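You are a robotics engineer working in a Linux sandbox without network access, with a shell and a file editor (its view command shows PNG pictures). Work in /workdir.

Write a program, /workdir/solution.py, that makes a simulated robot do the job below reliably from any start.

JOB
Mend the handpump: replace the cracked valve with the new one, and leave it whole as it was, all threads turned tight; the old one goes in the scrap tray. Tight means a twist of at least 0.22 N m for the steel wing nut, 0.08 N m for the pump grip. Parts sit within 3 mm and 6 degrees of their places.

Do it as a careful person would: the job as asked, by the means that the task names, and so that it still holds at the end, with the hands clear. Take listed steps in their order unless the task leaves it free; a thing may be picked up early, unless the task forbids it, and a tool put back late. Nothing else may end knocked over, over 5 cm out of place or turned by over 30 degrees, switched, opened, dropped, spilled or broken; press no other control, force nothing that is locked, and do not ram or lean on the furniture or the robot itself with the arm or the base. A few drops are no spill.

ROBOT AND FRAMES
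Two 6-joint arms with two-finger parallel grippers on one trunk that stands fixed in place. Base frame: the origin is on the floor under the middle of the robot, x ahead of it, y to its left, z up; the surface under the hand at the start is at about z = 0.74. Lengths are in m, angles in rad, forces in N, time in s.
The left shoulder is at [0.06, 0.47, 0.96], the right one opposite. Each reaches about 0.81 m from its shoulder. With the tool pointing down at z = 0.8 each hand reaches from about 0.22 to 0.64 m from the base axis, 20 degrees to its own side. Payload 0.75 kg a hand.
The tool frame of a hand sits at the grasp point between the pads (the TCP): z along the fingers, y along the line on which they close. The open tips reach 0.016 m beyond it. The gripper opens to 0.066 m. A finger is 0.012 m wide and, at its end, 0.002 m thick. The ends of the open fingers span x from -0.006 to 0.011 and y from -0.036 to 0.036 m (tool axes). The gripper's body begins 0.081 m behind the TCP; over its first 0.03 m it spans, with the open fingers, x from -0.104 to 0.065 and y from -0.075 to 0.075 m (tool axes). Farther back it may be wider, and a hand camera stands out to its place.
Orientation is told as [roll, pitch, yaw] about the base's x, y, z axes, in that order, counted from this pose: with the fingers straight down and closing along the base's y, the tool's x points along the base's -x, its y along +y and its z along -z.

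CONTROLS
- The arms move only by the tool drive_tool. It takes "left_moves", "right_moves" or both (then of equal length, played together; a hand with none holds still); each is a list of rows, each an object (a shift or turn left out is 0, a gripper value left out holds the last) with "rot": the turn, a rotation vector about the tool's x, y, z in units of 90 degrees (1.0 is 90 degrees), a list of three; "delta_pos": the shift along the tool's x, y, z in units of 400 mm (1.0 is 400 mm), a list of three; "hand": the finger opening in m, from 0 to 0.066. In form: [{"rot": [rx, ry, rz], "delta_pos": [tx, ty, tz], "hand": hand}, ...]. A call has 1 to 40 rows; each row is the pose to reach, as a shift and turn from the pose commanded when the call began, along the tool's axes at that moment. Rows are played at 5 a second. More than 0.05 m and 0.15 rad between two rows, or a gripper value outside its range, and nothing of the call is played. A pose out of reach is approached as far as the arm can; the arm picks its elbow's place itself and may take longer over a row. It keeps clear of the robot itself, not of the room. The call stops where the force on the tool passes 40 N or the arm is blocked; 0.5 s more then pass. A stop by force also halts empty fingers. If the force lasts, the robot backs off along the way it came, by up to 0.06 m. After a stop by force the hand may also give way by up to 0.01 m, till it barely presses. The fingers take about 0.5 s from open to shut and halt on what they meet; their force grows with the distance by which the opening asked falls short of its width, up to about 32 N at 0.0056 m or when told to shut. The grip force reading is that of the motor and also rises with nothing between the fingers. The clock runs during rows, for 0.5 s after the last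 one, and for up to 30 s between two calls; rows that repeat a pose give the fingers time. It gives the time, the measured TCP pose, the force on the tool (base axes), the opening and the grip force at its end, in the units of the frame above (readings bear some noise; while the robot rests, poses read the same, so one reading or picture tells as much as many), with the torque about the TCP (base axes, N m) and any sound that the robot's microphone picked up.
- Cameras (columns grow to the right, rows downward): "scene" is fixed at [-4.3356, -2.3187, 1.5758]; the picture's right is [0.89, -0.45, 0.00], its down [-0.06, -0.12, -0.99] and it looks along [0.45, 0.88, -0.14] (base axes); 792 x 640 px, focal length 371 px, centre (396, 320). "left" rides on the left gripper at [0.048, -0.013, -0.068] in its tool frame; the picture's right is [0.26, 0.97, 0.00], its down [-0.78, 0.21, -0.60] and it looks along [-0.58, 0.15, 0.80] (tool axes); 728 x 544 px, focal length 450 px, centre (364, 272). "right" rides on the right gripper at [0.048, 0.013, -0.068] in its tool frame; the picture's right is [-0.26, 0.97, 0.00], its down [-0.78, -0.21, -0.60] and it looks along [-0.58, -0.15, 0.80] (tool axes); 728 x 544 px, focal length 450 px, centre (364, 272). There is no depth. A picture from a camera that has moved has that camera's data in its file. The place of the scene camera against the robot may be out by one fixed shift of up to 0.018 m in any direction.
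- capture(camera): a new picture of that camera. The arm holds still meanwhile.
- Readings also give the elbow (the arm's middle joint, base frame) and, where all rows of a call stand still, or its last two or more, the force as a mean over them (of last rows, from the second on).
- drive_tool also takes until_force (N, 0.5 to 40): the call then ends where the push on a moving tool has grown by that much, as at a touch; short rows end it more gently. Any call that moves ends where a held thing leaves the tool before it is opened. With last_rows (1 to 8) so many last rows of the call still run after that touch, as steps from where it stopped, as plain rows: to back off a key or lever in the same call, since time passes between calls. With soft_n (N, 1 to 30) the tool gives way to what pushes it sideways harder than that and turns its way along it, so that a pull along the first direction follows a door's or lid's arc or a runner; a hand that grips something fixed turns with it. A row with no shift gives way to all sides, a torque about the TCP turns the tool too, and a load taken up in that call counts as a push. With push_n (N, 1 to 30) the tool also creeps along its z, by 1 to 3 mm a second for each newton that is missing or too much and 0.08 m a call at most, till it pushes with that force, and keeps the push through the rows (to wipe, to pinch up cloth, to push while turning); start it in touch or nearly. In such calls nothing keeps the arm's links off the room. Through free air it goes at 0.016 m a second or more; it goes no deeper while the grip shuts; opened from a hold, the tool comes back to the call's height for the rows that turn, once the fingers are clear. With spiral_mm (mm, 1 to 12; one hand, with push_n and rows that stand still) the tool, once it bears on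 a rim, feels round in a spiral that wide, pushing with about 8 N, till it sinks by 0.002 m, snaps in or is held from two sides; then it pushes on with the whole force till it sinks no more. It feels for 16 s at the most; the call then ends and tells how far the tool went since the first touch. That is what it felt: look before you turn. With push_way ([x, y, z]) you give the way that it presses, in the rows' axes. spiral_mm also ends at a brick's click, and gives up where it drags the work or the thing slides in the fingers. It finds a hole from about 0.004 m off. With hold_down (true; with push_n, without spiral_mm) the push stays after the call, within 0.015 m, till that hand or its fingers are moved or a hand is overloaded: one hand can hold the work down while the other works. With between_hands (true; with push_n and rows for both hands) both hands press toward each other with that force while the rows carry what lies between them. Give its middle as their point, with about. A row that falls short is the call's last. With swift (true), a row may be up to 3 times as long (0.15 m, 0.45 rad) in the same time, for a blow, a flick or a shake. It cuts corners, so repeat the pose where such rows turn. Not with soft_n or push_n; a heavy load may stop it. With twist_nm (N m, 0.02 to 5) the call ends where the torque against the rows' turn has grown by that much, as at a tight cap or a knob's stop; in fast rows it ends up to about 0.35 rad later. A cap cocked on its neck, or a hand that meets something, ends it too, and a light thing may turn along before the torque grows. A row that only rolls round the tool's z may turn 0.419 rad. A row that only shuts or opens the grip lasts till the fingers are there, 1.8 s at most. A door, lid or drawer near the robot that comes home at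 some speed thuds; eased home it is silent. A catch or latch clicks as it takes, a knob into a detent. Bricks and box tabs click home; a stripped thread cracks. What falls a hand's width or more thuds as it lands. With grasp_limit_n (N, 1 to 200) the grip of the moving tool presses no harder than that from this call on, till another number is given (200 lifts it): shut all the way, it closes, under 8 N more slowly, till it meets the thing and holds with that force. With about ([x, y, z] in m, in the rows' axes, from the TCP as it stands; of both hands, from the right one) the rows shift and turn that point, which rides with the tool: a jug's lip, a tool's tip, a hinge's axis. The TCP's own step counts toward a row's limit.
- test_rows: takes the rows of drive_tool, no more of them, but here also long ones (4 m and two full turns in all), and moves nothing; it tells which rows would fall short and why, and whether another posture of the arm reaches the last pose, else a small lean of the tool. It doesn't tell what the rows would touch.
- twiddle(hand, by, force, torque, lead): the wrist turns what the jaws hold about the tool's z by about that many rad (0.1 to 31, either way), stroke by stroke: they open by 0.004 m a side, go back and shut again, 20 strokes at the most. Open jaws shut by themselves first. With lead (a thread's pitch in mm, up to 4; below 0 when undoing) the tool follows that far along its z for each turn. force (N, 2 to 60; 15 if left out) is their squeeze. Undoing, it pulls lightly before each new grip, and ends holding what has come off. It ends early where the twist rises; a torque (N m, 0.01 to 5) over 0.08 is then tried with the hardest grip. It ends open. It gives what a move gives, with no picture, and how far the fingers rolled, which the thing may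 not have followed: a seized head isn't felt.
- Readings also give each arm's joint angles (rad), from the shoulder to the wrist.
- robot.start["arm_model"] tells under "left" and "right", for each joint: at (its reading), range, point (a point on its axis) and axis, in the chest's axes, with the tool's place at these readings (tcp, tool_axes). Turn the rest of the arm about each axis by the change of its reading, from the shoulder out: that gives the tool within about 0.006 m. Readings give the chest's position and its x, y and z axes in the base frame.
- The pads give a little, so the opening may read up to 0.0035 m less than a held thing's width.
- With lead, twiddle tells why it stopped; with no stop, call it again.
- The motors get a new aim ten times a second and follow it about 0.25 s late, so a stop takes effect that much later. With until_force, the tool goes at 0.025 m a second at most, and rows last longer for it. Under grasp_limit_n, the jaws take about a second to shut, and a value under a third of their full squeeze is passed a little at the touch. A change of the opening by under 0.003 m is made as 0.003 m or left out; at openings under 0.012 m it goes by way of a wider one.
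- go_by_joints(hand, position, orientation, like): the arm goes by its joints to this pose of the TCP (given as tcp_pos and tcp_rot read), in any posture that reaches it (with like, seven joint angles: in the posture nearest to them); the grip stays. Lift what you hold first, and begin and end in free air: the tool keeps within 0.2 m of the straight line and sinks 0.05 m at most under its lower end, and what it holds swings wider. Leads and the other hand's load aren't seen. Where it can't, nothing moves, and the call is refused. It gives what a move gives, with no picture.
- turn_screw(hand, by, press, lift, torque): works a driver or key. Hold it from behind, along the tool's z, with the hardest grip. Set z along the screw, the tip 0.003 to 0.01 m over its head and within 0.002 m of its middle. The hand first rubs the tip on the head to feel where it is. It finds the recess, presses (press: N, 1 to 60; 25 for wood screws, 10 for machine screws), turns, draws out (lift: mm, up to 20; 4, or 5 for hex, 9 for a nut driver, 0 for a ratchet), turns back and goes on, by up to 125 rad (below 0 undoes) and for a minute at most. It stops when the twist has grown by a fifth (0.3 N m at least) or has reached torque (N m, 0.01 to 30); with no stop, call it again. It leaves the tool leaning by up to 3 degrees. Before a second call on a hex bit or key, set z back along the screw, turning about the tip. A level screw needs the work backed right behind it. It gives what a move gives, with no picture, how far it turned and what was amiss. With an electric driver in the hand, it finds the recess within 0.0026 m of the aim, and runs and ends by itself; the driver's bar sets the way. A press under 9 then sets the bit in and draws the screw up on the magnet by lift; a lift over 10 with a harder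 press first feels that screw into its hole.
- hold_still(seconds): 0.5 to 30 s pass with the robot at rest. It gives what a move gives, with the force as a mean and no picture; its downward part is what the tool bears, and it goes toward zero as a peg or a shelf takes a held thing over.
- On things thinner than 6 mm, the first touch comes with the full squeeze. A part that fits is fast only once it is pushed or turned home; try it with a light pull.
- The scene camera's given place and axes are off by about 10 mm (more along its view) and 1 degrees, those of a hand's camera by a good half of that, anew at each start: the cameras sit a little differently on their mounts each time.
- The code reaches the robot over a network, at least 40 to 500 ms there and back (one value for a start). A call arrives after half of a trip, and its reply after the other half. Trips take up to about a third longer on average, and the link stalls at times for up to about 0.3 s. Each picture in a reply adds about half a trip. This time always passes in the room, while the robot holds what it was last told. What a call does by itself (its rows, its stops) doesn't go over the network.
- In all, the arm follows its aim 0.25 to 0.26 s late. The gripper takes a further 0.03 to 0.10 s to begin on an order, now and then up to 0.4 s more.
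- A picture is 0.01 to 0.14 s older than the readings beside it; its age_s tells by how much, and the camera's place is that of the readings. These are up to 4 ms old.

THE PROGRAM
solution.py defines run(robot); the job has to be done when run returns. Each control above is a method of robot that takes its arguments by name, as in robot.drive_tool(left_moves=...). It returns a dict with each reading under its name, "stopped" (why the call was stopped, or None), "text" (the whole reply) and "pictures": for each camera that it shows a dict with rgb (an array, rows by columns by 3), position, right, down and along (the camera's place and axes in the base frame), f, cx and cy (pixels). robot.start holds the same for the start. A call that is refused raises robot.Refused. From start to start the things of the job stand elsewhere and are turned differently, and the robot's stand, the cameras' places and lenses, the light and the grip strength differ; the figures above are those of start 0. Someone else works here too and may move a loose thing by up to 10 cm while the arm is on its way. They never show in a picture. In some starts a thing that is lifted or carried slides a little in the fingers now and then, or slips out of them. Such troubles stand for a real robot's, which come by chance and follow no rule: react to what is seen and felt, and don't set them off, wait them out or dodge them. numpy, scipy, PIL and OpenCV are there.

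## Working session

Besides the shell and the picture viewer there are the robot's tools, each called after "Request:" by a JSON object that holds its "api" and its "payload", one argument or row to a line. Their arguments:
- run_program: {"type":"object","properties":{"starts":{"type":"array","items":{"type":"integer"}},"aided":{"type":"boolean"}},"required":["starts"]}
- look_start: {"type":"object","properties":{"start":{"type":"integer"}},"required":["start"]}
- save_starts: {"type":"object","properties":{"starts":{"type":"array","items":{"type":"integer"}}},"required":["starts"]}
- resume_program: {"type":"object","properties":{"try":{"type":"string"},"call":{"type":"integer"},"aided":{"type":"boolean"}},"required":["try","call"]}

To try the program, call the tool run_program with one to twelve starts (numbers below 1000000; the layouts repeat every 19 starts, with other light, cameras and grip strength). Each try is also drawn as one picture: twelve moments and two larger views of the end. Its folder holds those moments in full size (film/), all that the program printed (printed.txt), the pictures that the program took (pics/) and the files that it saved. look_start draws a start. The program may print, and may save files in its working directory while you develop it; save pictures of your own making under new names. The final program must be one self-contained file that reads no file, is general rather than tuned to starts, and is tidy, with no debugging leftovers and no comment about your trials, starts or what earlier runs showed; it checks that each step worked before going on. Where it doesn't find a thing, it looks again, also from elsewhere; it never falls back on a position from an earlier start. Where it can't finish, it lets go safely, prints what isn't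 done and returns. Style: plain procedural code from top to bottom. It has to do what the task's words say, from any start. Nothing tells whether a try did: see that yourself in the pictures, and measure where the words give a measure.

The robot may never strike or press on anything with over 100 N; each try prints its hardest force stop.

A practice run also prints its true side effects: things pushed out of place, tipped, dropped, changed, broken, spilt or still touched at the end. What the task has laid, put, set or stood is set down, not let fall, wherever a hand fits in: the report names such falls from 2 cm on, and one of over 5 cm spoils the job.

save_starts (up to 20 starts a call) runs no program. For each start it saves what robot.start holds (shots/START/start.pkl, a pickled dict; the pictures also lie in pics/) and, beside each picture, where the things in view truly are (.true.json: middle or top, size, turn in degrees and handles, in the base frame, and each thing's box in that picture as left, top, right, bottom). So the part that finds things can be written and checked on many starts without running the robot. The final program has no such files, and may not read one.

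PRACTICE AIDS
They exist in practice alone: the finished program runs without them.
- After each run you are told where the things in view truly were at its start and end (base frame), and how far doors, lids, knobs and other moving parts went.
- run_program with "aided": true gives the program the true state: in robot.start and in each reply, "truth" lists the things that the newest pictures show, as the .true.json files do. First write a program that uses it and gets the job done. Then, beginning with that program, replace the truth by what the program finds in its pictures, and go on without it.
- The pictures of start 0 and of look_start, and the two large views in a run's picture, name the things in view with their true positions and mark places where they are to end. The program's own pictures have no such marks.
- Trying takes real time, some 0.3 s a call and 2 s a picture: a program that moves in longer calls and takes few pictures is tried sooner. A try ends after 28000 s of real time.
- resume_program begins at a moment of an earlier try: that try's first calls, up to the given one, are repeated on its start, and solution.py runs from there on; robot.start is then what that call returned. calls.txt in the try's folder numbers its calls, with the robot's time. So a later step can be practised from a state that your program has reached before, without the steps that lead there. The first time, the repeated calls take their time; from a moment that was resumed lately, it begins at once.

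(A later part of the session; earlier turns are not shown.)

```bash
cd /workdir; ls; ls dev; wc -l dev/p*.py dev/x4.py dev/dev_hooks.py; cat dev/mk.sh; cat dev/p00_head.py dev/p10_math.py dev/p20_solids.py dev/p25_parts.py
```

```text
dev
pics
runs
shots
solution.py
start0
v
ba.py
ba0.npy
ba0.py
body0.py
dev_hooks.py
e1.py
e2.py
e3.py
fing0.py
fing1.py
kerr.py
kerr2.py
kin0.py
lib0.py
m1.py
m2.py
m3.py
m4.py
m5.py
m6.py
m7.py
m8.py
mk.sh
model0.py
p00_head.py
p10_math.py
p20_solids.py
p25_parts.py
p30_fit.py
p40_arm.py
p45_paths.py
p50_calib.py
p60_things.py
p65_carry.py
p70_nuts.py
p72_stack.py
pump1.pkl
pump1.py
pump2.pkl
pump2.py
rect0.py
s.py
vis.py
x1.py
x2.py
x3.py
x4.py
    5 dev/p00_head.py
   54 dev/p10_math.py
  173 dev/p20_solids.py
   92 dev/p25_parts.py
  186 dev/p30_fit.py
  202 dev/p40_arm.py
  143 dev/p45_paths.py
  136 dev/p50_calib.py
  108 dev/p60_things.py
  161 dev/p65_carry.py
  132 dev/p70_nuts.py
  181 dev/p72_stack.py
   45 dev/pump1.py
   13 dev/pump2.py
   26 dev/x4.py
   41 dev/dev_hooks.py
 1698 total
#!/bin/bash
cd /workdir/dev; cat p00_head.py p10_math.py p20_solids.py p25_parts.py p30_fit.py p40_arm.py p45_paths.py p50_calib.py $(ls p6*.py p7*.py 2>/dev/null) dev_hooks.py "$@" > ../solution.py
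import cv2
import numpy as np
from scipy.optimize import least_squares
from scipy.spatial.transform import Rotation

# ---------------------------------------------------------------- poses

UP = np.array([0.0, 0.0, 1.0])
FINGERS_DOWN = np.diag([-1.0, 1.0, -1.0])


def turn(vector):
    return cv2.Rodrigues(np.array(vector, float))[0]


def turn_vector(matrix):
    return Rotation.from_matrix(matrix).as_rotvec()


def pose(place=(0, 0, 0), axes=None):
    out = np.eye(4)
    out[:3, 3] = place
    if axes is not None:
        out[:3, :3] = axes
    return out


def inverse(frame):
    return pose(-frame[:3, :3].T @ frame[:3, 3], frame[:3, :3].T)


def apply(frame, points):
    return np.asarray(points, float) @ frame[:3, :3].T + frame[:3, 3]


def about(pivot, vector, shift=(0, 0, 0)):
    """The motion that turns round a pivot and then shifts."""
    axes = turn(vector)
    pivot = np.asarray(pivot, float)
    return pose(pivot - axes @ pivot + shift, axes)


def unit(vector):
    vector = np.asarray(vector, float)
    return vector / np.maximum(np.linalg.norm(vector, axis=-1, keepdims=True), 1e-12)


def wrap(angle, period=2 * np.pi):
    return (angle + period / 2) % period - period / 2


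def heading(vector):
    return np.arctan2(vector[1], vector[0])


def tilt_of(frame):
    return np.arccos(np.clip(frame[2, 2], -1, 1))


# ---------------------------------------------------------------- shapes and how they look

TINTS = {  # (blue minus red, green excess), both as shares of the brightness
    "blue": (0.30, 0.0), "wood": (-0.27, 0.02), "board": (-0.27, 0.02), "steel": (0.0, 0.0),
    "white": (-0.08, 0.0), "brass": (-0.36, 0.08), "red": (-0.45, -0.17),
    "leather": (-0.34, -0.03), "black": (-0.03, 0.0), "room": (-0.10, 0.02),
}
STUFFS = list(TINTS)
TINT_TABLE = np.array(list(TINTS.values()))
CLEAR_TINT = 0.14  # stuffs that differ by less are told apart by their brightness
HIDES, OUTLINE, CREASES = 0, 1, 2  # which of a solid's edges are looked for in pictures


def frustum(low, high, stuff, frame=None, edges=OUTLINE):
    """The convex solid between two level outlines (anticlockwise, corner for corner)."""
    low, high = np.array(low, float), np.array(high, float)
    low_next, high_next = np.roll(low, -1, axis=0), np.roll(high, -1, axis=0)
    out = unit(np.cross(low_next - low, high - low))
    return dict(normals=np.vstack([out, UP, -UP]), offsets=np.r_[(out * low).sum(1), high[0, 2], -low[0, 2]],
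                starts=np.vstack([low, high, low]), ends=np.vstack([low_next, high_next, high]),
                stuff=STUFFS.index(stuff), frame=np.eye(4) if frame is None else frame, edges=edges)


def prism(outline, low, high, stuff, frame=None, edges=OUTLINE):
    return frustum([(x, y, low) for x, y in outline], [(x, y, high) for x, y in outline], stuff, frame, edges)


def block(low, high, stuff, frame=None, edges=OUTLINE):
    outline = [(low[0], low[1]), (high[0], low[1]), (high[0], high[1]), (low[0], high[1])]
    return prism(outline, low[2], high[2], stuff, frame, edges)


def drum(start, end, radius, stuff, bore=0.0, edges=OUTLINE):
    """A cylinder, or a tube, between two points."""
    start, end = np.array(start, float), np.array(end, float)
    z = unit(end - start)
    x = unit(np.cross([0.0, 1.0, 0.0] if abs(z[1]) < 0.9 else [1.0, 0.0, 0.0], z))
    return dict(radius=radius, bore=bore, length=np.linalg.norm(end - start), stuff=STUFFS.index(stuff),
                frame=pose(start, np.c_[x, np.cross(z, x), z]), edges=edges)


def post(y, low, high, radius, stuff, bore=0.0, edges=OUTLINE):
    return drum((0, y, low), (0, y, high), radius, stuff, bore, edges)


def rounded(corners, radii):
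    """An outline with its corners rounded off."""
    corners = np.array(corners, float)
    out = []
    for i, (corner, radius) in enumerate(zip(corners, np.broadcast_to(radii, len(corners)))):
        back, on = unit(corners[i - 1] - corner), unit(corners[(i + 1) % len(corners)] - corner)
        half = np.arccos(back @ on) / 2
        centre = corner + unit(back + on) * radius / np.sin(half)
        first = heading(corner + back * radius / np.tan(half) - centre)
        for angle in first + np.linspace(0, np.pi - 2 * half, 4):
            out.append(centre + radius * np.array([np.cos(angle), np.sin(angle)]))
    return out


def moved(solids, frame, edges=CREASES):
    """The same solids in another place."""
    return [dict(solid, frame=frame @ solid["frame"], edges=min(solid["edges"], edges)) for solid in solids]


def span_in_circle(origin, rays, radius):
    a = np.maximum(rays[:, 0] ** 2 + rays[:, 1] ** 2, 1e-12)
    b = rays[:, :2] @ origin[:2]
    root = b * b - a * (origin[:2] @ origin[:2] - radius ** 2)
    half = np.sqrt(np.maximum(root, 0))
    return np.where(root > 0, (-b - half) / a, np.inf), np.where(root > 0, (-b + half) / a, -np.inf)


def cast(solids, eye, rays):
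    """For each ray from the eye: how far it goes, and which solid stops it (-1 for none)."""
    depth, index = np.full(len(rays), np.inf), np.full(len(rays), -1)
    for i, solid in enumerate(solids):
        origin = apply(inverse(solid["frame"]), eye)
        local = rays @ solid["frame"][:3, :3]
        if "radius" in solid:
            along = np.where(np.abs(local[:, 2]) < 1e-9, 1e-9, local[:, 2])
            one, two = -origin[2] / along, (solid["length"] - origin[2]) / along
            enter, leave = span_in_circle(origin, local, solid["radius"])
            enter, leave = np.maximum(enter, np.minimum(one, two)), np.minimum(leave, np.maximum(one, two))
            if solid["bore"]:
                hole_in, hole_out = span_in_circle(origin, local, solid["bore"])
                enter = np.where((hole_in <= enter) & (enter < hole_out), hole_out, enter)
        else:
            rate = local @ solid["normals"].T
            reach = (solid["offsets"] - solid["normals"] @ origin) / np.where(np.abs(rate) < 1e-9, 1e-9, rate)
            enter = np.where(rate < 0, reach, -np.inf).max(1)
            leave = np.where(rate < 0, np.inf, reach).min(1)
        hit = (enter < leave) & (enter > 0) & (enter < depth)
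        depth[hit], index[hit] = enter[hit], i
    return depth, index


def facing(solids, index, points):
    """The normals at points that lie on the solids given by index."""
    normals = np.zeros_like(points)
    for i in np.unique(index[index >= 0]):
        solid, here = solids[i], index == i
        local = apply(inverse(solid["frame"]), points[here])
        if "radius" in solid:
            on_end = np.minimum(local[:, 2:], solid["length"] - local[:, 2:]) < 1e-6
            local = np.where(on_end, np.sign(local[:, 2:] - 1e-5) * UP, unit(local * [1, 1, 0]))
        else:
            local = solid["normals"][(local @ solid["normals"].T - solid["offsets"]).argmax(1)]
        normals[here] = local @ solid["frame"][:3, :3].T
    return normals


def outline_points(solid, eye, pitch):
    """Points along a solid's edges and contours as seen from the eye, with their directions."""
    origin = apply(inverse(solid["frame"]), eye)
    points, tangents = [], []
    if "radius" in solid:
        starts, ends = [], []
        for radius in (solid["radius"], solid["bore"]):
            if radius:
                angle = np.linspace(0, 2 * np.pi, max(12, int(2 * np.pi * radius / pitch)), endpoint=False)
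                ring = np.c_[np.cos(angle), np.sin(angle), 0 * angle]
                for z in (0.0, solid["length"]):
                    points.append(radius * ring + z * UP)
                    tangents.append(np.cross(UP, ring))
        away = np.hypot(origin[0], origin[1])
        if away > solid["radius"]:
            for angle in heading(origin) + np.array([-1, 1]) * np.arccos(solid["radius"] / away):
                starts.append(solid["radius"] * np.array([np.cos(angle), np.sin(angle), 0]))
                ends.append(starts[-1] + solid["length"] * UP)
    else:
        starts, ends = solid["starts"], solid["ends"]
    for start, end in zip(starts, ends):
        count = max(1, int(np.linalg.norm(end - start) / pitch))
        points.append(start + (np.arange(count)[:, None] + 0.5) / count * (end - start))
        tangents.append(np.tile(unit(end - start), (count, 1)))
    return apply(solid["frame"], np.vstack(points)), np.vstack(tangents) @ solid["frame"][:3, :3].T


def skin(solids, pitch=0.006):
    """Points all over the solids."""
    points = []
    for solid in solids:
        if "radius" in solid:
            angle = np.linspace(0, 2 * np.pi, 6 + int(2 * np.pi * solid["radius"] / pitch), endpoint=False)
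            low = solid["radius"] * np.c_[np.cos(angle), np.sin(angle), 0 * angle]
            high = low + solid["length"] * UP
        else:
            starts, ends = np.split(solid["starts"], 3), np.split(solid["ends"], 3)
            counts = 1 + (np.linalg.norm(ends[0] - starts[0], axis=1) / pitch).astype(int)
            low, high = (np.vstack([np.linspace(a, b, n, endpoint=False) for a, b, n in zip(starts[i], ends[i], counts)])
                         for i in (0, 1))
        middle = high.mean(0)
        layers = [np.linspace(low, high, 2 + int(np.linalg.norm(high[0] - low[0]) / pitch)),
                  np.linspace(middle + 0 * high, high, 1 + int(np.linalg.norm(high - middle, axis=1).min() / pitch),
                              endpoint=False)]
        points.append(apply(solid["frame"], np.vstack([layer.reshape(-1, 3) for layer in layers])))
    return np.vstack(points)


def distance_to(solids, points):
    """About how far the nearest of the points is from the solids (below zero inside one)."""
    least = 1.0
    for solid in solids if len(points) else []:
        local = apply(inverse(solid["frame"]), points)
        if "radius" in solid:
            away = np.maximum(np.hypot(local[:, 0], local[:, 1]) - solid["radius"],
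                              np.maximum(-local[:, 2], local[:, 2] - solid["length"]))
        else:
            away = (solid["normals"] @ local.T - solid["offsets"][:, None]).max(0)
        least = min(least, away.min())
    return least


# ---------------------------------------------------------------- the parts
# The pump's frame: origin on the bench under the barrel, z up, the spout towards -x.

BENCH_HEIGHT = 0.74
ROD_Y = 0.06
ROD_TOP = 0.174
COVER_TOP = 0.162
SEAT_FLOOR, SEAT_RIM = 0.035, 0.045
BENCH = [block((-1.5, -1.5, -0.02), (1.5, 1.5, 0), "wood", edges=HIDES)]
BASE = [
    block((-0.0595, -0.0995, 0), (0.0595, 0.0995, 0.016), "board"),
    block((-0.0107, -0.1214, 0), (0.0107, 0.1214, 0.004), "steel"),
    prism(rounded([(0.0469, 0), (0.015, 0.0774), (-0.015, 0.0774), (-0.0469, 0), (-0.015, -0.0774),
                   (0.015, -0.0774)], [0.045, 0.009, 0.009] * 2), 0.016, 0.035, "blue"),
    drum((0.03, 0, 0.025), (0.095, 0, 0.025), 0.008, "brass", edges=HIDES),
    post(0, SEAT_FLOOR, SEAT_RIM, 0.024, "brass", bore=0.021, edges=CREASES),
    post(0, SEAT_FLOOR, SEAT_FLOOR + 0.0002, 0.0118, "black"),
    post(ROD_Y, 0.035, ROD_TOP, 0.0037, "steel"),
    post(-ROD_Y, 0.035, ROD_TOP, 0.0037, "steel"),
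]
BARREL = [post(0, 0.035, 0.125, 0.029, "white")]
HEAD = [
    post(0, 0.118, 0.153, 0.0338, "blue"),
    post(ROD_Y, 0.129, 0.153, 0.0108, "blue"),
    post(-ROD_Y, 0.129, 0.153, 0.0108, "blue"),
    block((-0.005, -ROD_Y, 0.129), (0.005, ROD_Y, 0.153), "blue"),
    drum((-0.062, 0, 0.139), (-0.03, 0, 0.139), 0.0088, "blue"),
    drum((-0.062, 0, 0.139), (-0.074, 0, 0.127), 0.0088, "blue"),
]
COVER = [
    block((-0.0219, -0.074, 0.153), (0.0219, 0.074, COVER_TOP), "blue"),
    prism([(0.0338, -0.013), (0.0338, 0.013), (0.0219, 0.026), (-0.0219, 0.026), (-0.0338, 0.013),
           (-0.0338, -0.013), (-0.0219, -0.026), (0.0219, -0.026)], 0.153, COVER_TOP, "blue"),
    post(0, COVER_TOP, 0.174, 0.0107, "brass"),
    post(ROD_Y, 0.161, COVER_TOP + 0.0001, 0.0053, "black"),
    post(-ROD_Y, 0.161, COVER_TOP + 0.0001, 0.0053, "black"),
]
PLUNGER = [
    post(0, COVER_TOP, 0.2, 0.0047, "steel"),
    post(0, 0.192, 0.21, 0.0087, "brass"),
    drum((-0.0425, 0, 0.214), (0.0425, 0, 0.214), 0.0108, "red"),
]
STACK = BARREL + HEAD + COVER + PLUNGER

# The loose parts have their origin in the middle of their underside. A nut's wings lie along y.
WING_PLANE = pose(axes=np.array([[0.0, 0, 1], [1, 0, 0], [0, 1, 0]]))
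WING = np.array([(0.007, 0.0016), (0.019, 0.0056), (0.0213, 0.018), (0.0191, 0.0211), (0.0111, 0.0205), (0.0069, 0.011)])
NUT = [post(0, 0, 0.012, 0.0089, "steel", edges=CREASES), post(0, 0.011, 0.0121, 0.0043, "black"),
       prism(WING, -0.002, 0.002, "steel", WING_PLANE, CREASES),
       prism(WING[::-1] * [-1, 1], -0.002, 0.002, "steel", WING_PLANE, CREASES)]
STEM = [post(0, 0.0036, 0.0056, 0.0119, "brass"), post(0, 0.0056, 0.0223, 0.0069, "brass", edges=CREASES)]
OLD_VALVE = [post(0, 0, 0.0036, 0.0203, "black")] + STEM
NEW_VALVE = [post(0, 0, 0.0036, 0.0203, "leather")] + STEM
CAGE = [post(0, 0, 0.005, 0.0195, "brass", edges=HIDES), post(0, 0.005, 0.009, 0.024, "brass"),
        post(0, 0.009, 0.025, 0.02, "brass", edges=HIDES), post(0, 0.025, 0.0272, 0.024, "brass"),
        post(0, 0.0272, 0.029, 0.0222, "brass", edges=CREASES)]
RIM = np.array([(0.065, -0.044), (0.065, 0.044), (0.059, 0.05), (-0.059, 0.05),
                (-0.065, 0.044), (-0.065, -0.044), (-0.059, -0.05), (0.059, -0.05)])
TRAY_FLOOR = 0.004
TRAY = [prism(RIM, 0, TRAY_FLOOR, "steel")] + [prism([a, b, 0.95 * b, 0.95 * a], TRAY_FLOOR, 0.03, "steel")
                                               for a, b in zip(RIM, np.roll(RIM, -1, axis=0))]

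NUTS = {"left nut": ROD_Y, "right nut": -ROD_Y}
NUT_GRIP = dict(height=0.0035, opening=0.03, width=0.0163)  # the fingertips' height, and the gap before and after
VALVE_GRIP = dict(height=0.01, opening=0.028, width=0.0126)
GRIPS = {"left nut": NUT_GRIP, "right nut": NUT_GRIP, "old valve": VALVE_GRIP, "new valve": VALVE_GRIP,
         "cage": dict(height=0.016, opening=0.062, width=0.047)}

FINGER_END = 0.0165
TIPS = np.array([0.003, 0.0, FINGER_END])


def finger_piece(gap, side, near, far, edges=OUTLINE):
    """The stretch of a finger between two distances from its end, in the tool's frame."""
    def section(back):
        xs = (-0.0019 - 0.36 * back, 0.008 + 0.199 * back)
        ys = sorted([side * (gap / 2 + 0.1 * back), side * (gap / 2 + 0.0017 + 0.448 * back)])
        return [(xs[i], ys[j], FINGER_END - back) for i, j in ((0, 0), (1, 0), (1, 1), (0, 1))]

    return frustum(section(far), section(near), "black", edges=edges)


def fingers(gap):
    """Both fingers as the hand's camera sees them."""
    solids = []
    for side in (-1, 1):
        solids += [finger_piece(gap, side, 0.0, 0.052), finger_piece(gap, side, 0.052, 0.09, edges=HIDES),
                   drum((0.015, side * (gap / 2 + 0.005), -0.056), (0.015, side * (gap / 2 + 0.032), -0.056),
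                        0.019, "black", edges=HIDES)]
    return solids
```

```bash
cd /workdir; cat dev/p30_fit.py dev/p40_arm.py
```

```text
# ---------------------------------------------------------------- fitting shapes to a picture

def prepare(picture):
    """A picture with the layers that the edge search works on."""
    rgb = np.asarray(picture["rgb"], np.float32)
    soft = cv2.GaussianBlur(rgb, (0, 0), 1.0)
    total = soft.sum(2) + 24
    tint = np.dstack([(soft[..., 2] - soft[..., 0]) / total,
                      (soft[..., 1] - (soft[..., 0] + soft[..., 2]) / 2) / total, np.log(total)])
    return dict(rgb=cv2.GaussianBlur(rgb, (0, 0), 0.6), tint=tint, f=float(picture["f"]),
                centre=np.array([picture["cx"], picture["cy"]], float) - 0.5,
                size=np.array(rgb.shape[1::-1]))


def project(view, camera, points):
    local = apply(inverse(camera), points)
    return view["centre"] + view["f"] * local[..., :2] / np.maximum(local[..., 2:], 1e-4)


def rays_through(view, camera, pixels):
    pixels = np.asarray(pixels, float).reshape(-1, 2)
    return unit(np.c_[(pixels - view["centre"]) / view["f"], np.ones(len(pixels))]) @ camera[:3, :3].T


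def stuff_along(solids, eye, rays):
    """The stuff that each ray meets first, with its distance and its solid."""
    depth, index = cast(solids, eye, rays)
    return np.array([solid["stuff"] for solid in solids] + [STUFFS.index("room")])[index], depth, index


def visible_edges(view, solids, camera, spacing):
    """Edge points in view that part two stuffs, or two faces of one, with the stuff on either side."""
    eye = camera[:3, 3]
    shown = [solid for solid in solids if solid["edges"]]
    found = [outline_points(solid, eye, spacing * max(np.linalg.norm(solid["frame"][:3, 3] - eye), 0.05) / view["f"])
             for solid in shown]
    points, tangents = np.vstack([f[0] for f in found]), np.vstack([f[1] for f in found])
    creased = np.repeat([solid["edges"] == CREASES for solid in shown], [len(f[0]) for f in found])
    pixels = project(view, camera, points)
    normals = unit(project(view, camera, points + 1e-4 * tangents) - pixels)[:, ::-1] * [1, -1]
    keep = ((pixels > 4) & (pixels < view["size"] - 5)).all(1) & ((points - eye) @ camera[:3, 2] > 0.02)
    keep[keep] = cast(solids, eye, unit(points[keep] - eye))[0] > np.linalg.norm(points[keep] - eye, axis=1) - 0.0008
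    points, pixels, normals, creased = points[keep], pixels[keep], normals[keep], creased[keep]
    rays = rays_through(view, camera, np.vstack([pixels + step * normals for step in (-2.5, -0.6, 0.6, 2.5)]))
    stuffs, depth, index = stuff_along(solids, eye, rays)
    stuffs, faces = stuffs.reshape(4, -1), facing(solids, index, eye + np.minimum(depth, 9)[:, None] * rays).reshape(4, -1, 3)
    alike = (faces[1:] * faces[:-1]).sum(2)
    creased &= (alike[0] > 0.7) & (alike[1] < 0.5) & (alike[2] > 0.7)
    keep = (stuffs[0] == stuffs[1]) & (stuffs[2] == stuffs[3]) & ((stuffs[1] != stuffs[2]) | creased)
    return points[keep], pixels[keep], normals[keep], stuffs[1, keep], stuffs[2, keep]


def profiles(layer, pixels, normals, steps):
    """A layer's values across each edge point, averaged a little along the edge."""
    total = 0
    for aside in (-1.5, 0.0, 1.5):
        spots = (pixels + aside * normals[:, ::-1] * [1, -1])[:, None] + steps[None, :, None] * normals[:, None]
        total = total + cv2.remap(layer, spots.astype(np.float32), None, cv2.INTER_LINEAR,
                                  borderMode=cv2.BORDER_REPLICATE)
    return total / 3


def search_edges(view, pixels, normals, before, after, reach):
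    """How far along its normal each edge lies in the picture, and how clear it is (0 to 1)."""
    steps = np.arange(-reach - 2, reach + 2.1, 1.0)
    tint = profiles(view["tint"], pixels, normals, steps)
    change = tint[:, 4:] - tint[:, :-4]
    wanted = TINT_TABLE[after] - TINT_TABLE[before]
    size = np.linalg.norm(wanted, axis=1, keepdims=True)
    by_tint = (change[..., :2] * unit(wanted)[:, None]).sum(2) / np.maximum(0.6 * size, 0.05)
    by_light = np.abs(change[..., 2]) / 0.35
    score = np.where(size > CLEAR_TINT, by_tint, 0.6 * by_light + 0.5 * np.clip(by_tint, -1, 1) * (size > 0.04))
    darker = 1.0 * (before == STUFFS.index("black")) - (after == STUFFS.index("black"))
    score = np.where(darker[:, None] != 0, darker[:, None] * change[..., 2] / 0.6, score)
    peak = np.ones(score.shape, bool)
    peak[:, 1:-1] = (score[:, 1:-1] >= score[:, :-2]) & (score[:, 1:-1] >= score[:, 2:])
    rank = np.minimum(score, 1.0) * peak * (1 - 0.5 * np.abs(steps[2:-2]) / (reach + 1))
    best = rank.argmax(1)
    offset, clear = steps[2:-2][best], np.clip(score[np.arange(len(best)), best], 0, 1)
    fine = np.arange(-3.0, 3.1, 0.5)
    colour = profiles(view["rgb"], pixels + offset[:, None] * normals, normals, fine)
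    slope = ((colour[:, 2:] - colour[:, :-2]) ** 2).sum(2) ** 2 + 1e-6
    offset = offset + (slope * fine[1:-1]).sum(1) / slope.sum(1)
    return offset, np.where(clear > 0.25, clear, 0.0)


def fit(view, solids, camera, pivot, spread, reaches=(10, 5, 3), behind=(), spacing=5.0):
    """Move the solids till their edges lie on the picture's.

    The solids and the camera are given in one frame. The solids may turn round the pivot and
    shift, by about `spread` (three turns, three shifts); those in `behind` stay where they are.
    Returns the motion, the share of edge points that match, their number and the covariance.
    """
    pivot = np.asarray(pivot, float)
    prior = 1 / np.asarray(spread, float) ** 2
    state, share, count, information = np.zeros(6), 0.0, 0, np.diag(prior)
    fixed = moved(behind, np.eye(4), edges=HIDES)
    for reach in reaches:
        motion = about(pivot, state[:3], state[3:])
        points, pixels, normals, before, after = visible_edges(
            view, moved(solids, motion) + fixed, camera, spacing * (1.6 if reach > 6 else 1.0))
        if len(points) < 8:
            return motion, 0.0, 0, np.diag(1 / prior)
        offset, clear = search_edges(view, pixels, normals, before, after, reach)
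        goal = (pixels * normals).sum(1) + offset
        points = apply(inverse(motion), points)
        for width in np.maximum(reach * np.array([1.0, 0.7, 0.5, 0.35, 0.25, 0.2]), 0.7):
            now = apply(about(pivot, state[:3], state[3:]), points)
            local = apply(inverse(camera), now)
            miss = goal - (project(view, camera, now) * normals).sum(1)
            rate = view["f"] / local[:, 2:] * np.c_[normals, -(normals * local[:, :2]).sum(1) / local[:, 2]]
            rate = rate @ camera[:3, :3].T
            jacobian = np.c_[np.cross(now - pivot - state[3:], rate), rate]
            weight = clear / (1 + (miss / width) ** 2) ** 2 / max(width, 1.5) ** 2
            information = (jacobian.T * weight) @ jacobian + np.diag(prior)
            state = state + np.linalg.solve(information, jacobian.T @ (weight * miss) - prior * state)
        good = (clear > 0) & (np.abs(miss) < 1.5)
        plain = np.linalg.norm(TINT_TABLE[after] - TINT_TABLE[before], axis=1) > CLEAR_TINT
        share, count = np.average(good, weights=np.where(plain, 1.0, 0.5)), int(good.sum())
    return about(pivot, state[:3], state[3:]), share, count, np.linalg.inv(information)


def stuff_map(view, solids, camera, cell):
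    """The stuff that the solids show in each square cell of the picture."""
    columns, rows = view["size"] // cell
    grid = np.dstack(np.meshgrid(np.arange(columns), np.arange(rows)))
    rays = rays_through(view, camera, (grid + 0.5) * cell - 0.5)
    return stuff_along(solids, camera[:3, 3], rays)[0].reshape(rows, columns)


def edge_maps(view, usable):
    """For eight directions, how clear an edge across that direction lies near each pixel."""
    light = cv2.GaussianBlur(np.log(view["rgb"] + 12), (0, 0), 0.9)
    dx, dy = cv2.Sobel(light, cv2.CV_32F, 1, 0) / 8, cv2.Sobel(light, cv2.CV_32F, 0, 1) / 8
    xx, xy, yy = (dx * dx).sum(2), (dx * dy).sum(2), (dy * dy).sum(2)
    strength = np.clip((np.sqrt(np.hypot(xx - yy, 2 * xy)) - 0.012) / 0.03, 0, 1) * usable
    way = np.arctan2(2 * xy, xx - yy) / 2
    maps = np.array([cv2.dilate((strength * np.clip(1.5 - 2.6 * np.abs(wrap(way - k * np.pi / 8, np.pi)), 0, 1))
                                .astype(np.float32), np.ones((4, 4), np.uint8)) for k in range(8)])
    return maps - 0.4 * maps.mean(0)


def likely_places(view, solids, camera, rests, middle, radius, usable):
    """Poses near the middle, level shifts of the given rests, at which the picture shows the solids' edges."""
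    maps, found = edge_maps(view, usable), []
    distance = np.linalg.norm(camera[:3, 3] - [*middle[:2], rests[0][2, 3]])
    patch = min(0.2 * distance, 2 * radius)
    fine = np.linspace(-patch / 2, patch / 2, 2 + int(patch * view["f"] / distance / 3.5))
    shifts = np.c_[np.dstack(np.meshgrid(fine, fine)).reshape(-1, 2), np.zeros(len(fine) ** 2)]
    coarse = patch * np.arange(-np.ceil(radius / patch - 0.5), np.ceil(radius / patch - 0.5) + 1)
    for centre in np.dstack(np.meshgrid(middle[0] + coarse, middle[1] + coarse)).reshape(-1, 2):
        pixel = project(view, camera, [*centre, rests[0][2, 3]])
        if np.linalg.norm(centre - middle[:2]) > radius + patch / 2 or (pixel < 0).any() or (pixel > view["size"]).any():
            continue
        for rest in rests:
            at = pose([*centre, 0]) @ rest
            points, _, normals, _, _ = visible_edges(view, moved(solids, at) + BENCH, camera, 5.0)
            if len(points) < 20:
                continue
            some = np.linspace(0, len(points) - 1, min(len(points), 70)).astype(int)
            ways = np.round(np.arctan2(normals[some, 1], normals[some, 0]) * 8 / np.pi).astype(int) % 8
            pixels = np.clip(project(view, camera, points[some] + shifts[:, None]) + 1, 0, view["size"] - 1).astype(int)
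            scores = maps[ways, pixels[..., 1], pixels[..., 0]].mean(1)
            found.append((scores.max(), pose(shifts[scores.argmax()]) @ at))
    places = []
    for score, at in sorted(found, key=lambda item: -item[0]):
        if score > 0.2 and all(apart(at, other)[0] > 0.008 or apart(at, other)[1] > 0.5 for _, other in places):
            places.append((score, at))
    note("likely", [(round(float(s), 2), np.round(a[:2, 3], 3)) for s, a in places[:4]])  #dev
    return [at for _, at in places[:4]]


def tint_miss(view, solids, camera, behind):
    """How far the colours in the picture are from those of the solids, at the worst."""
    pixels = project(view, camera, skin(solids, 0.004))
    pixels = pixels[((pixels > 0) & (pixels < view["size"] - 1)).all(1)]
    stuffs, _, index = stuff_along(solids + behind, camera[:3, 3], rays_through(view, camera, pixels))
    tints = view["tint"][pixels[:, 1].astype(int), pixels[:, 0].astype(int), 0]
    misses = [0.0]
    for stuff in set(stuffs[index < len(solids)]):
        here = (stuffs == stuff) & (index < len(solids))
        if here.mean() > 0.15:
            misses.append(abs(np.median(tints[here]) - TINT_TABLE[stuff, 0]))
    return max(misses)


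# ---------------------------------------------------------------- the arms
# Poses of the hands are in the pump's frame. Each arm keeps what turns its readings into such
# poses: the offsets of its joints, the place of its base and the place of its camera on the hand.

UPPER_ARM = np.array([0.05955, 0.0, 0.3])
FOREARM, HAND_LENGTH = 0.3, 0.2
WRIST_TO_TOOL = np.array([[0.0, 0, 1], [0, 1, 0], [-1, 0, 0]])
JOINT_LOW = np.array([-3.0, -1.7, 0.36, -2.95, -1.75, -2.95])
JOINT_HIGH = np.array([3.0, 1.17, 2.95, 2.95, 2.12, 2.95])
OPEN = 0.066


class Trouble(Exception):
    """A step that could not be done."""


def given_camera(picture):
    before, _, after = np.linalg.svd(np.array([picture[key] for key in ("right", "down", "along")]).T)
    return pose(picture["position"], before @ after)


def new_arm(robot, side, things):
    left = 1 if side == "left" else -1
    arm = dict(robot=robot, side=side, shoulder=np.array([0.06, 0.47 * left, 0.96]),
               signs=np.array([-left, 1, 1, -left, 1, -left]), offsets=np.zeros(6), base=np.eye(4),
               things=things, sightings=[], way=np.zeros(6), load=0.0, grip=OPEN, height_doubt=0.0005 if left > 0 else 0.002)
    read(arm, robot.start)
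    arm["mount"] = arm["given_mount"] = inverse(chain(arm, arm["joints"])[0]) @ given_camera(robot.start["pictures"][side])
    anchor(arm)
    return arm


def chain(arm, joints):
    """The tool's pose for these joint angles, with a point on each joint's axis and its direction."""
    q = joints * arm["signs"]
    upper = turn([0, 0, q[0]]) @ turn([0, q[1], 0])
    fore = upper @ turn([0, q[2] - np.pi / 2, 0]) @ turn([q[3], 0, 0])
    hand = fore @ turn([0, q[4], 0]) @ turn([q[5], 0, 0])
    elbow = arm["shoulder"] + upper @ UPPER_ARM
    wrist = elbow + FOREARM * fore[:, 0]
    points = np.array([arm["shoulder"], arm["shoulder"], elbow, wrist, wrist, wrist])
    axes = np.array([UP, upper[:, 1], upper[:, 1], fore[:, 0], fore[:, 1], hand[:, 0]]) * arm["signs"][:, None]
    return pose(wrist + HAND_LENGTH * hand[:, 0], hand @ WRIST_TO_TOOL), points, axes


def jacobian_of(arm, joints):
    tool, points, axes = chain(arm, joints)
    return np.vstack([np.cross(axes, tool[:3, 3] - points).T, axes.T])


def hand_at(arm, joints=None):
    """Where the hand truly is."""
    return arm["base"] @ chain(arm, (arm["joints"] if joints is None else joints) + arm["offsets"])[0]


def joints_for(arm, hand):
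    """The joint readings that put the hand at this pose, or None if it is out of reach."""
    tool = inverse(arm["base"]) @ hand
    wrist = tool[:3, 3] - HAND_LENGTH * tool[:3, 2] - arm["shoulder"]
    reach, upper, bend = np.linalg.norm(wrist), np.linalg.norm(UPPER_ARM), np.arctan2(UPPER_ARM[0], UPPER_ARM[2])
    if not 0.1 < reach < upper + FOREARM:
        return None
    lift = np.arccos(wrist[2] / reach) - np.arccos((upper ** 2 + reach ** 2 - FOREARM ** 2) / (2 * upper * reach)) - bend
    fold = np.pi - np.arccos((upper ** 2 + FOREARM ** 2 - reach ** 2) / (2 * upper * FOREARM)) + bend
    rest = (turn([0, 0, heading(wrist)]) @ turn([0, lift + fold - np.pi / 2, 0])).T @ tool[:3, :3] @ WRIST_TO_TOOL.T
    joints = np.array([heading(wrist), lift, fold, np.arctan2(rest[1, 0], -rest[2, 0]),
                       np.arccos(np.clip(rest[0, 0], -1, 1)), np.arctan2(rest[0, 1], rest[0, 2])])
    joints = joints * arm["signs"] - arm["offsets"]
    return joints if (joints > JOINT_LOW).all() and (joints < JOINT_HIGH).all() and joints[4] > 0.2 else None


def refined(arm, joints, tool, stiffness):
    """Joint angles near these that agree better with a reading of the tool's pose."""
    now = chain(arm, joints)[0]
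    weights = np.array([4.0, 4, 4, 1, 1, 1])
    miss = weights * np.r_[(tool - now)[:3, 3], turn_vector(tool[:3, :3] @ now[:3, :3].T)]
    rates = weights[:, None] * jacobian_of(arm, joints)
    return joints + np.linalg.solve(rates.T @ rates + stiffness * np.eye(6), rates.T @ miss)


def read(arm, reply):
    """Take in a reply."""
    side = arm["side"]
    axes = Rotation.from_euler("xyz", reply[side + "_tcp_rot"]).as_matrix() @ FINGERS_DOWN
    joints = np.delete(np.array(reply[side + "_joint angles"], float), 2)
    arm["joints"] = refined(arm, joints, pose(reply[side + "_tcp_pos"], axes), 1.0)
    arm["gap"] = reply[side + "_finger_gap"]
    arm["force"] = np.array(reply[side + "_ft_force"], float)
    arm["torque"] = np.array(reply[side + "_wrist_torque"], float)
    arm["reply"] = reply  #dev


def lag_of(arm, joints, way):
    """How far the command must lead the joints, against their weight and their friction."""
    tool, points, axes = chain(arm, joints)
    lever = lambda place: (np.cross(place - points, -UP) * axes).sum(1)
    weight = lever(points[3] + 0.08 * tool[:3, 2]) + arm["load"] * lever(tool[:3, 3])
    weight[1] += 0.4 * lever(points[2])[1]
    friction = np.array([0.3, 0.22 + 0.8 * abs(weight[1]), 0.38, 0.17, 0.12, 0.38])
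    return np.radians(way * friction - np.array([0, 2.15, 1.9, 4.0, 4.5, 0]) * weight)


def anchor(arm):
    """Command the pose that the arm is in, so that the commanded pose is known."""
    arm["way"] = np.zeros(6)
    arm["aim"] = np.clip(arm["joints"] + lag_of(arm, arm["joints"], arm["way"]), JOINT_LOW - 0.05, JOINT_HIGH + 0.05)
    tool = chain(arm, arm["aim"])[0]
    read(arm, arm["robot"].go_by_joints(
        hand=arm["side"], position=tool[:3, 3].tolist(), like=np.insert(arm["aim"], 2, 0.0).tolist(),
        orientation=Rotation.from_matrix(tool[:3, :3] @ FINGERS_DOWN).as_euler("xyz").tolist()))


def send(arm, aims, grip=None, **options):
    """Play commanded joint angles as rows. Tells whether all of them were played."""
    arm["grip"] = arm["grip"] if grip is None else float(grip)
    steps = [arm["aim"]]
    for aim in aims:
        shift, angle = apart(chain(arm, steps[-1])[0], chain(arm, aim)[0])
        longest = 0.415 if np.array_equal(aim[:5], steps[-1][:5]) else 0.143
        steps += list(np.linspace(steps[-1], aim, 2 + int(max(shift / 0.046, angle / longest)))[1:])
    for first in range(1, len(steps), 40):
        start = inverse(chain(arm, arm["aim"])[0])
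        rows = []
        for arm["aim"] in steps[first:first + 40]:
            step = start @ chain(arm, arm["aim"])[0]
            rows.append(dict(delta_pos=(step[:3, 3] / 0.4).tolist(),
                             rot=(turn_vector(step[:3, :3]) / (np.pi / 2)).tolist(), hand=arm["grip"]))
        reply = arm["robot"].drive_tool(**{arm["side"] + "_moves": rows}, **options)
        read(arm, reply)
        trace(arm, len(rows))  #dev
        if reply["stopped"] or "out of reach" in reply["text"]:
            anchor(arm)
            return False
    return True


def follow(arm, path, lead=None):
    """The commands that take the joints along a path."""
    aims, last = [], arm["joints"]
    for joints in path:
        moving = np.abs(joints - last) > 2e-4
        arm["way"] = np.where(moving, np.sign(joints - last), arm["way"])
        aims.append(joints + lag_of(arm, joints, arm["way"]) + (0 if lead is None else lead))
        last = joints
    return aims


def between(start, end, share):
    return pose(start[:3, 3] + share * (end[:3, 3] - start[:3, 3]),
                turn(share * turn_vector(end[:3, :3] @ start[:3, :3].T)) @ start[:3, :3])


def apart(one, other):
    """The distance and the angle between two poses."""
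    return np.linalg.norm(one[:3, 3] - other[:3, 3]), np.linalg.norm(turn_vector(one[:3, :3] @ other[:3, :3].T))


def reach_for(arm, hand):
    joints = joints_for(arm, hand)
    if joints is None:
        raise Trouble(f"the {arm['side']} arm cannot reach {np.round(hand[:3, 3], 3)}")
    return joints


def eased(count):
    share = np.arange(1, count + 1) / count
    return share - np.sin(2 * np.pi * share) / (4 * np.pi)


def line_to(arm, start, hand, step):
    """Joint angles along a straight line, about a step apart."""
    shift, angle = apart(start, hand)
    count = int(np.ceil(max(shift / step, angle / min(6 * step, 0.08)))) + 1
    return [reach_for(arm, between(start, hand, share)) for share in eased(count)]


def glide(arm, hand, step=0.01, lead=None):
    """Go in a straight line. Returns the lead that would have made the joints arrive exactly."""
    if not send(arm, follow(arm, line_to(arm, hand_at(arm), hand, step), lead)):
        raise Trouble(f"the {arm['side']} hand was stopped on its way")
    return np.clip(reach_for(arm, hand) - arm["joints"] + (0 if lead is None else lead), -0.02, 0.02)


def set_grip(arm, gap, rows=2, **options):
    return send(arm, [arm["aim"]] * rows, gap, **options)


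def tool_axes(azimuth, lean, spin=0.0):
    """Fingers down, then leaning towards the azimuth; at no spin they close across that way."""
    return turn([0, 0, azimuth]) @ turn([0, -lean, 0]) @ turn([0, 0, spin]) @ FINGERS_DOWN


def tips_at(place, axes):
    """The hand's pose that has the middle of the fingertips at a place."""
    return pose(np.asarray(place) - axes @ TIPS, axes)


def bearing(arm, place):
    """The azimuth from the arm's shoulder to a place."""
    return heading(np.asarray(place)[:2] - apply(arm["base"], arm["shoulder"])[:2])
```

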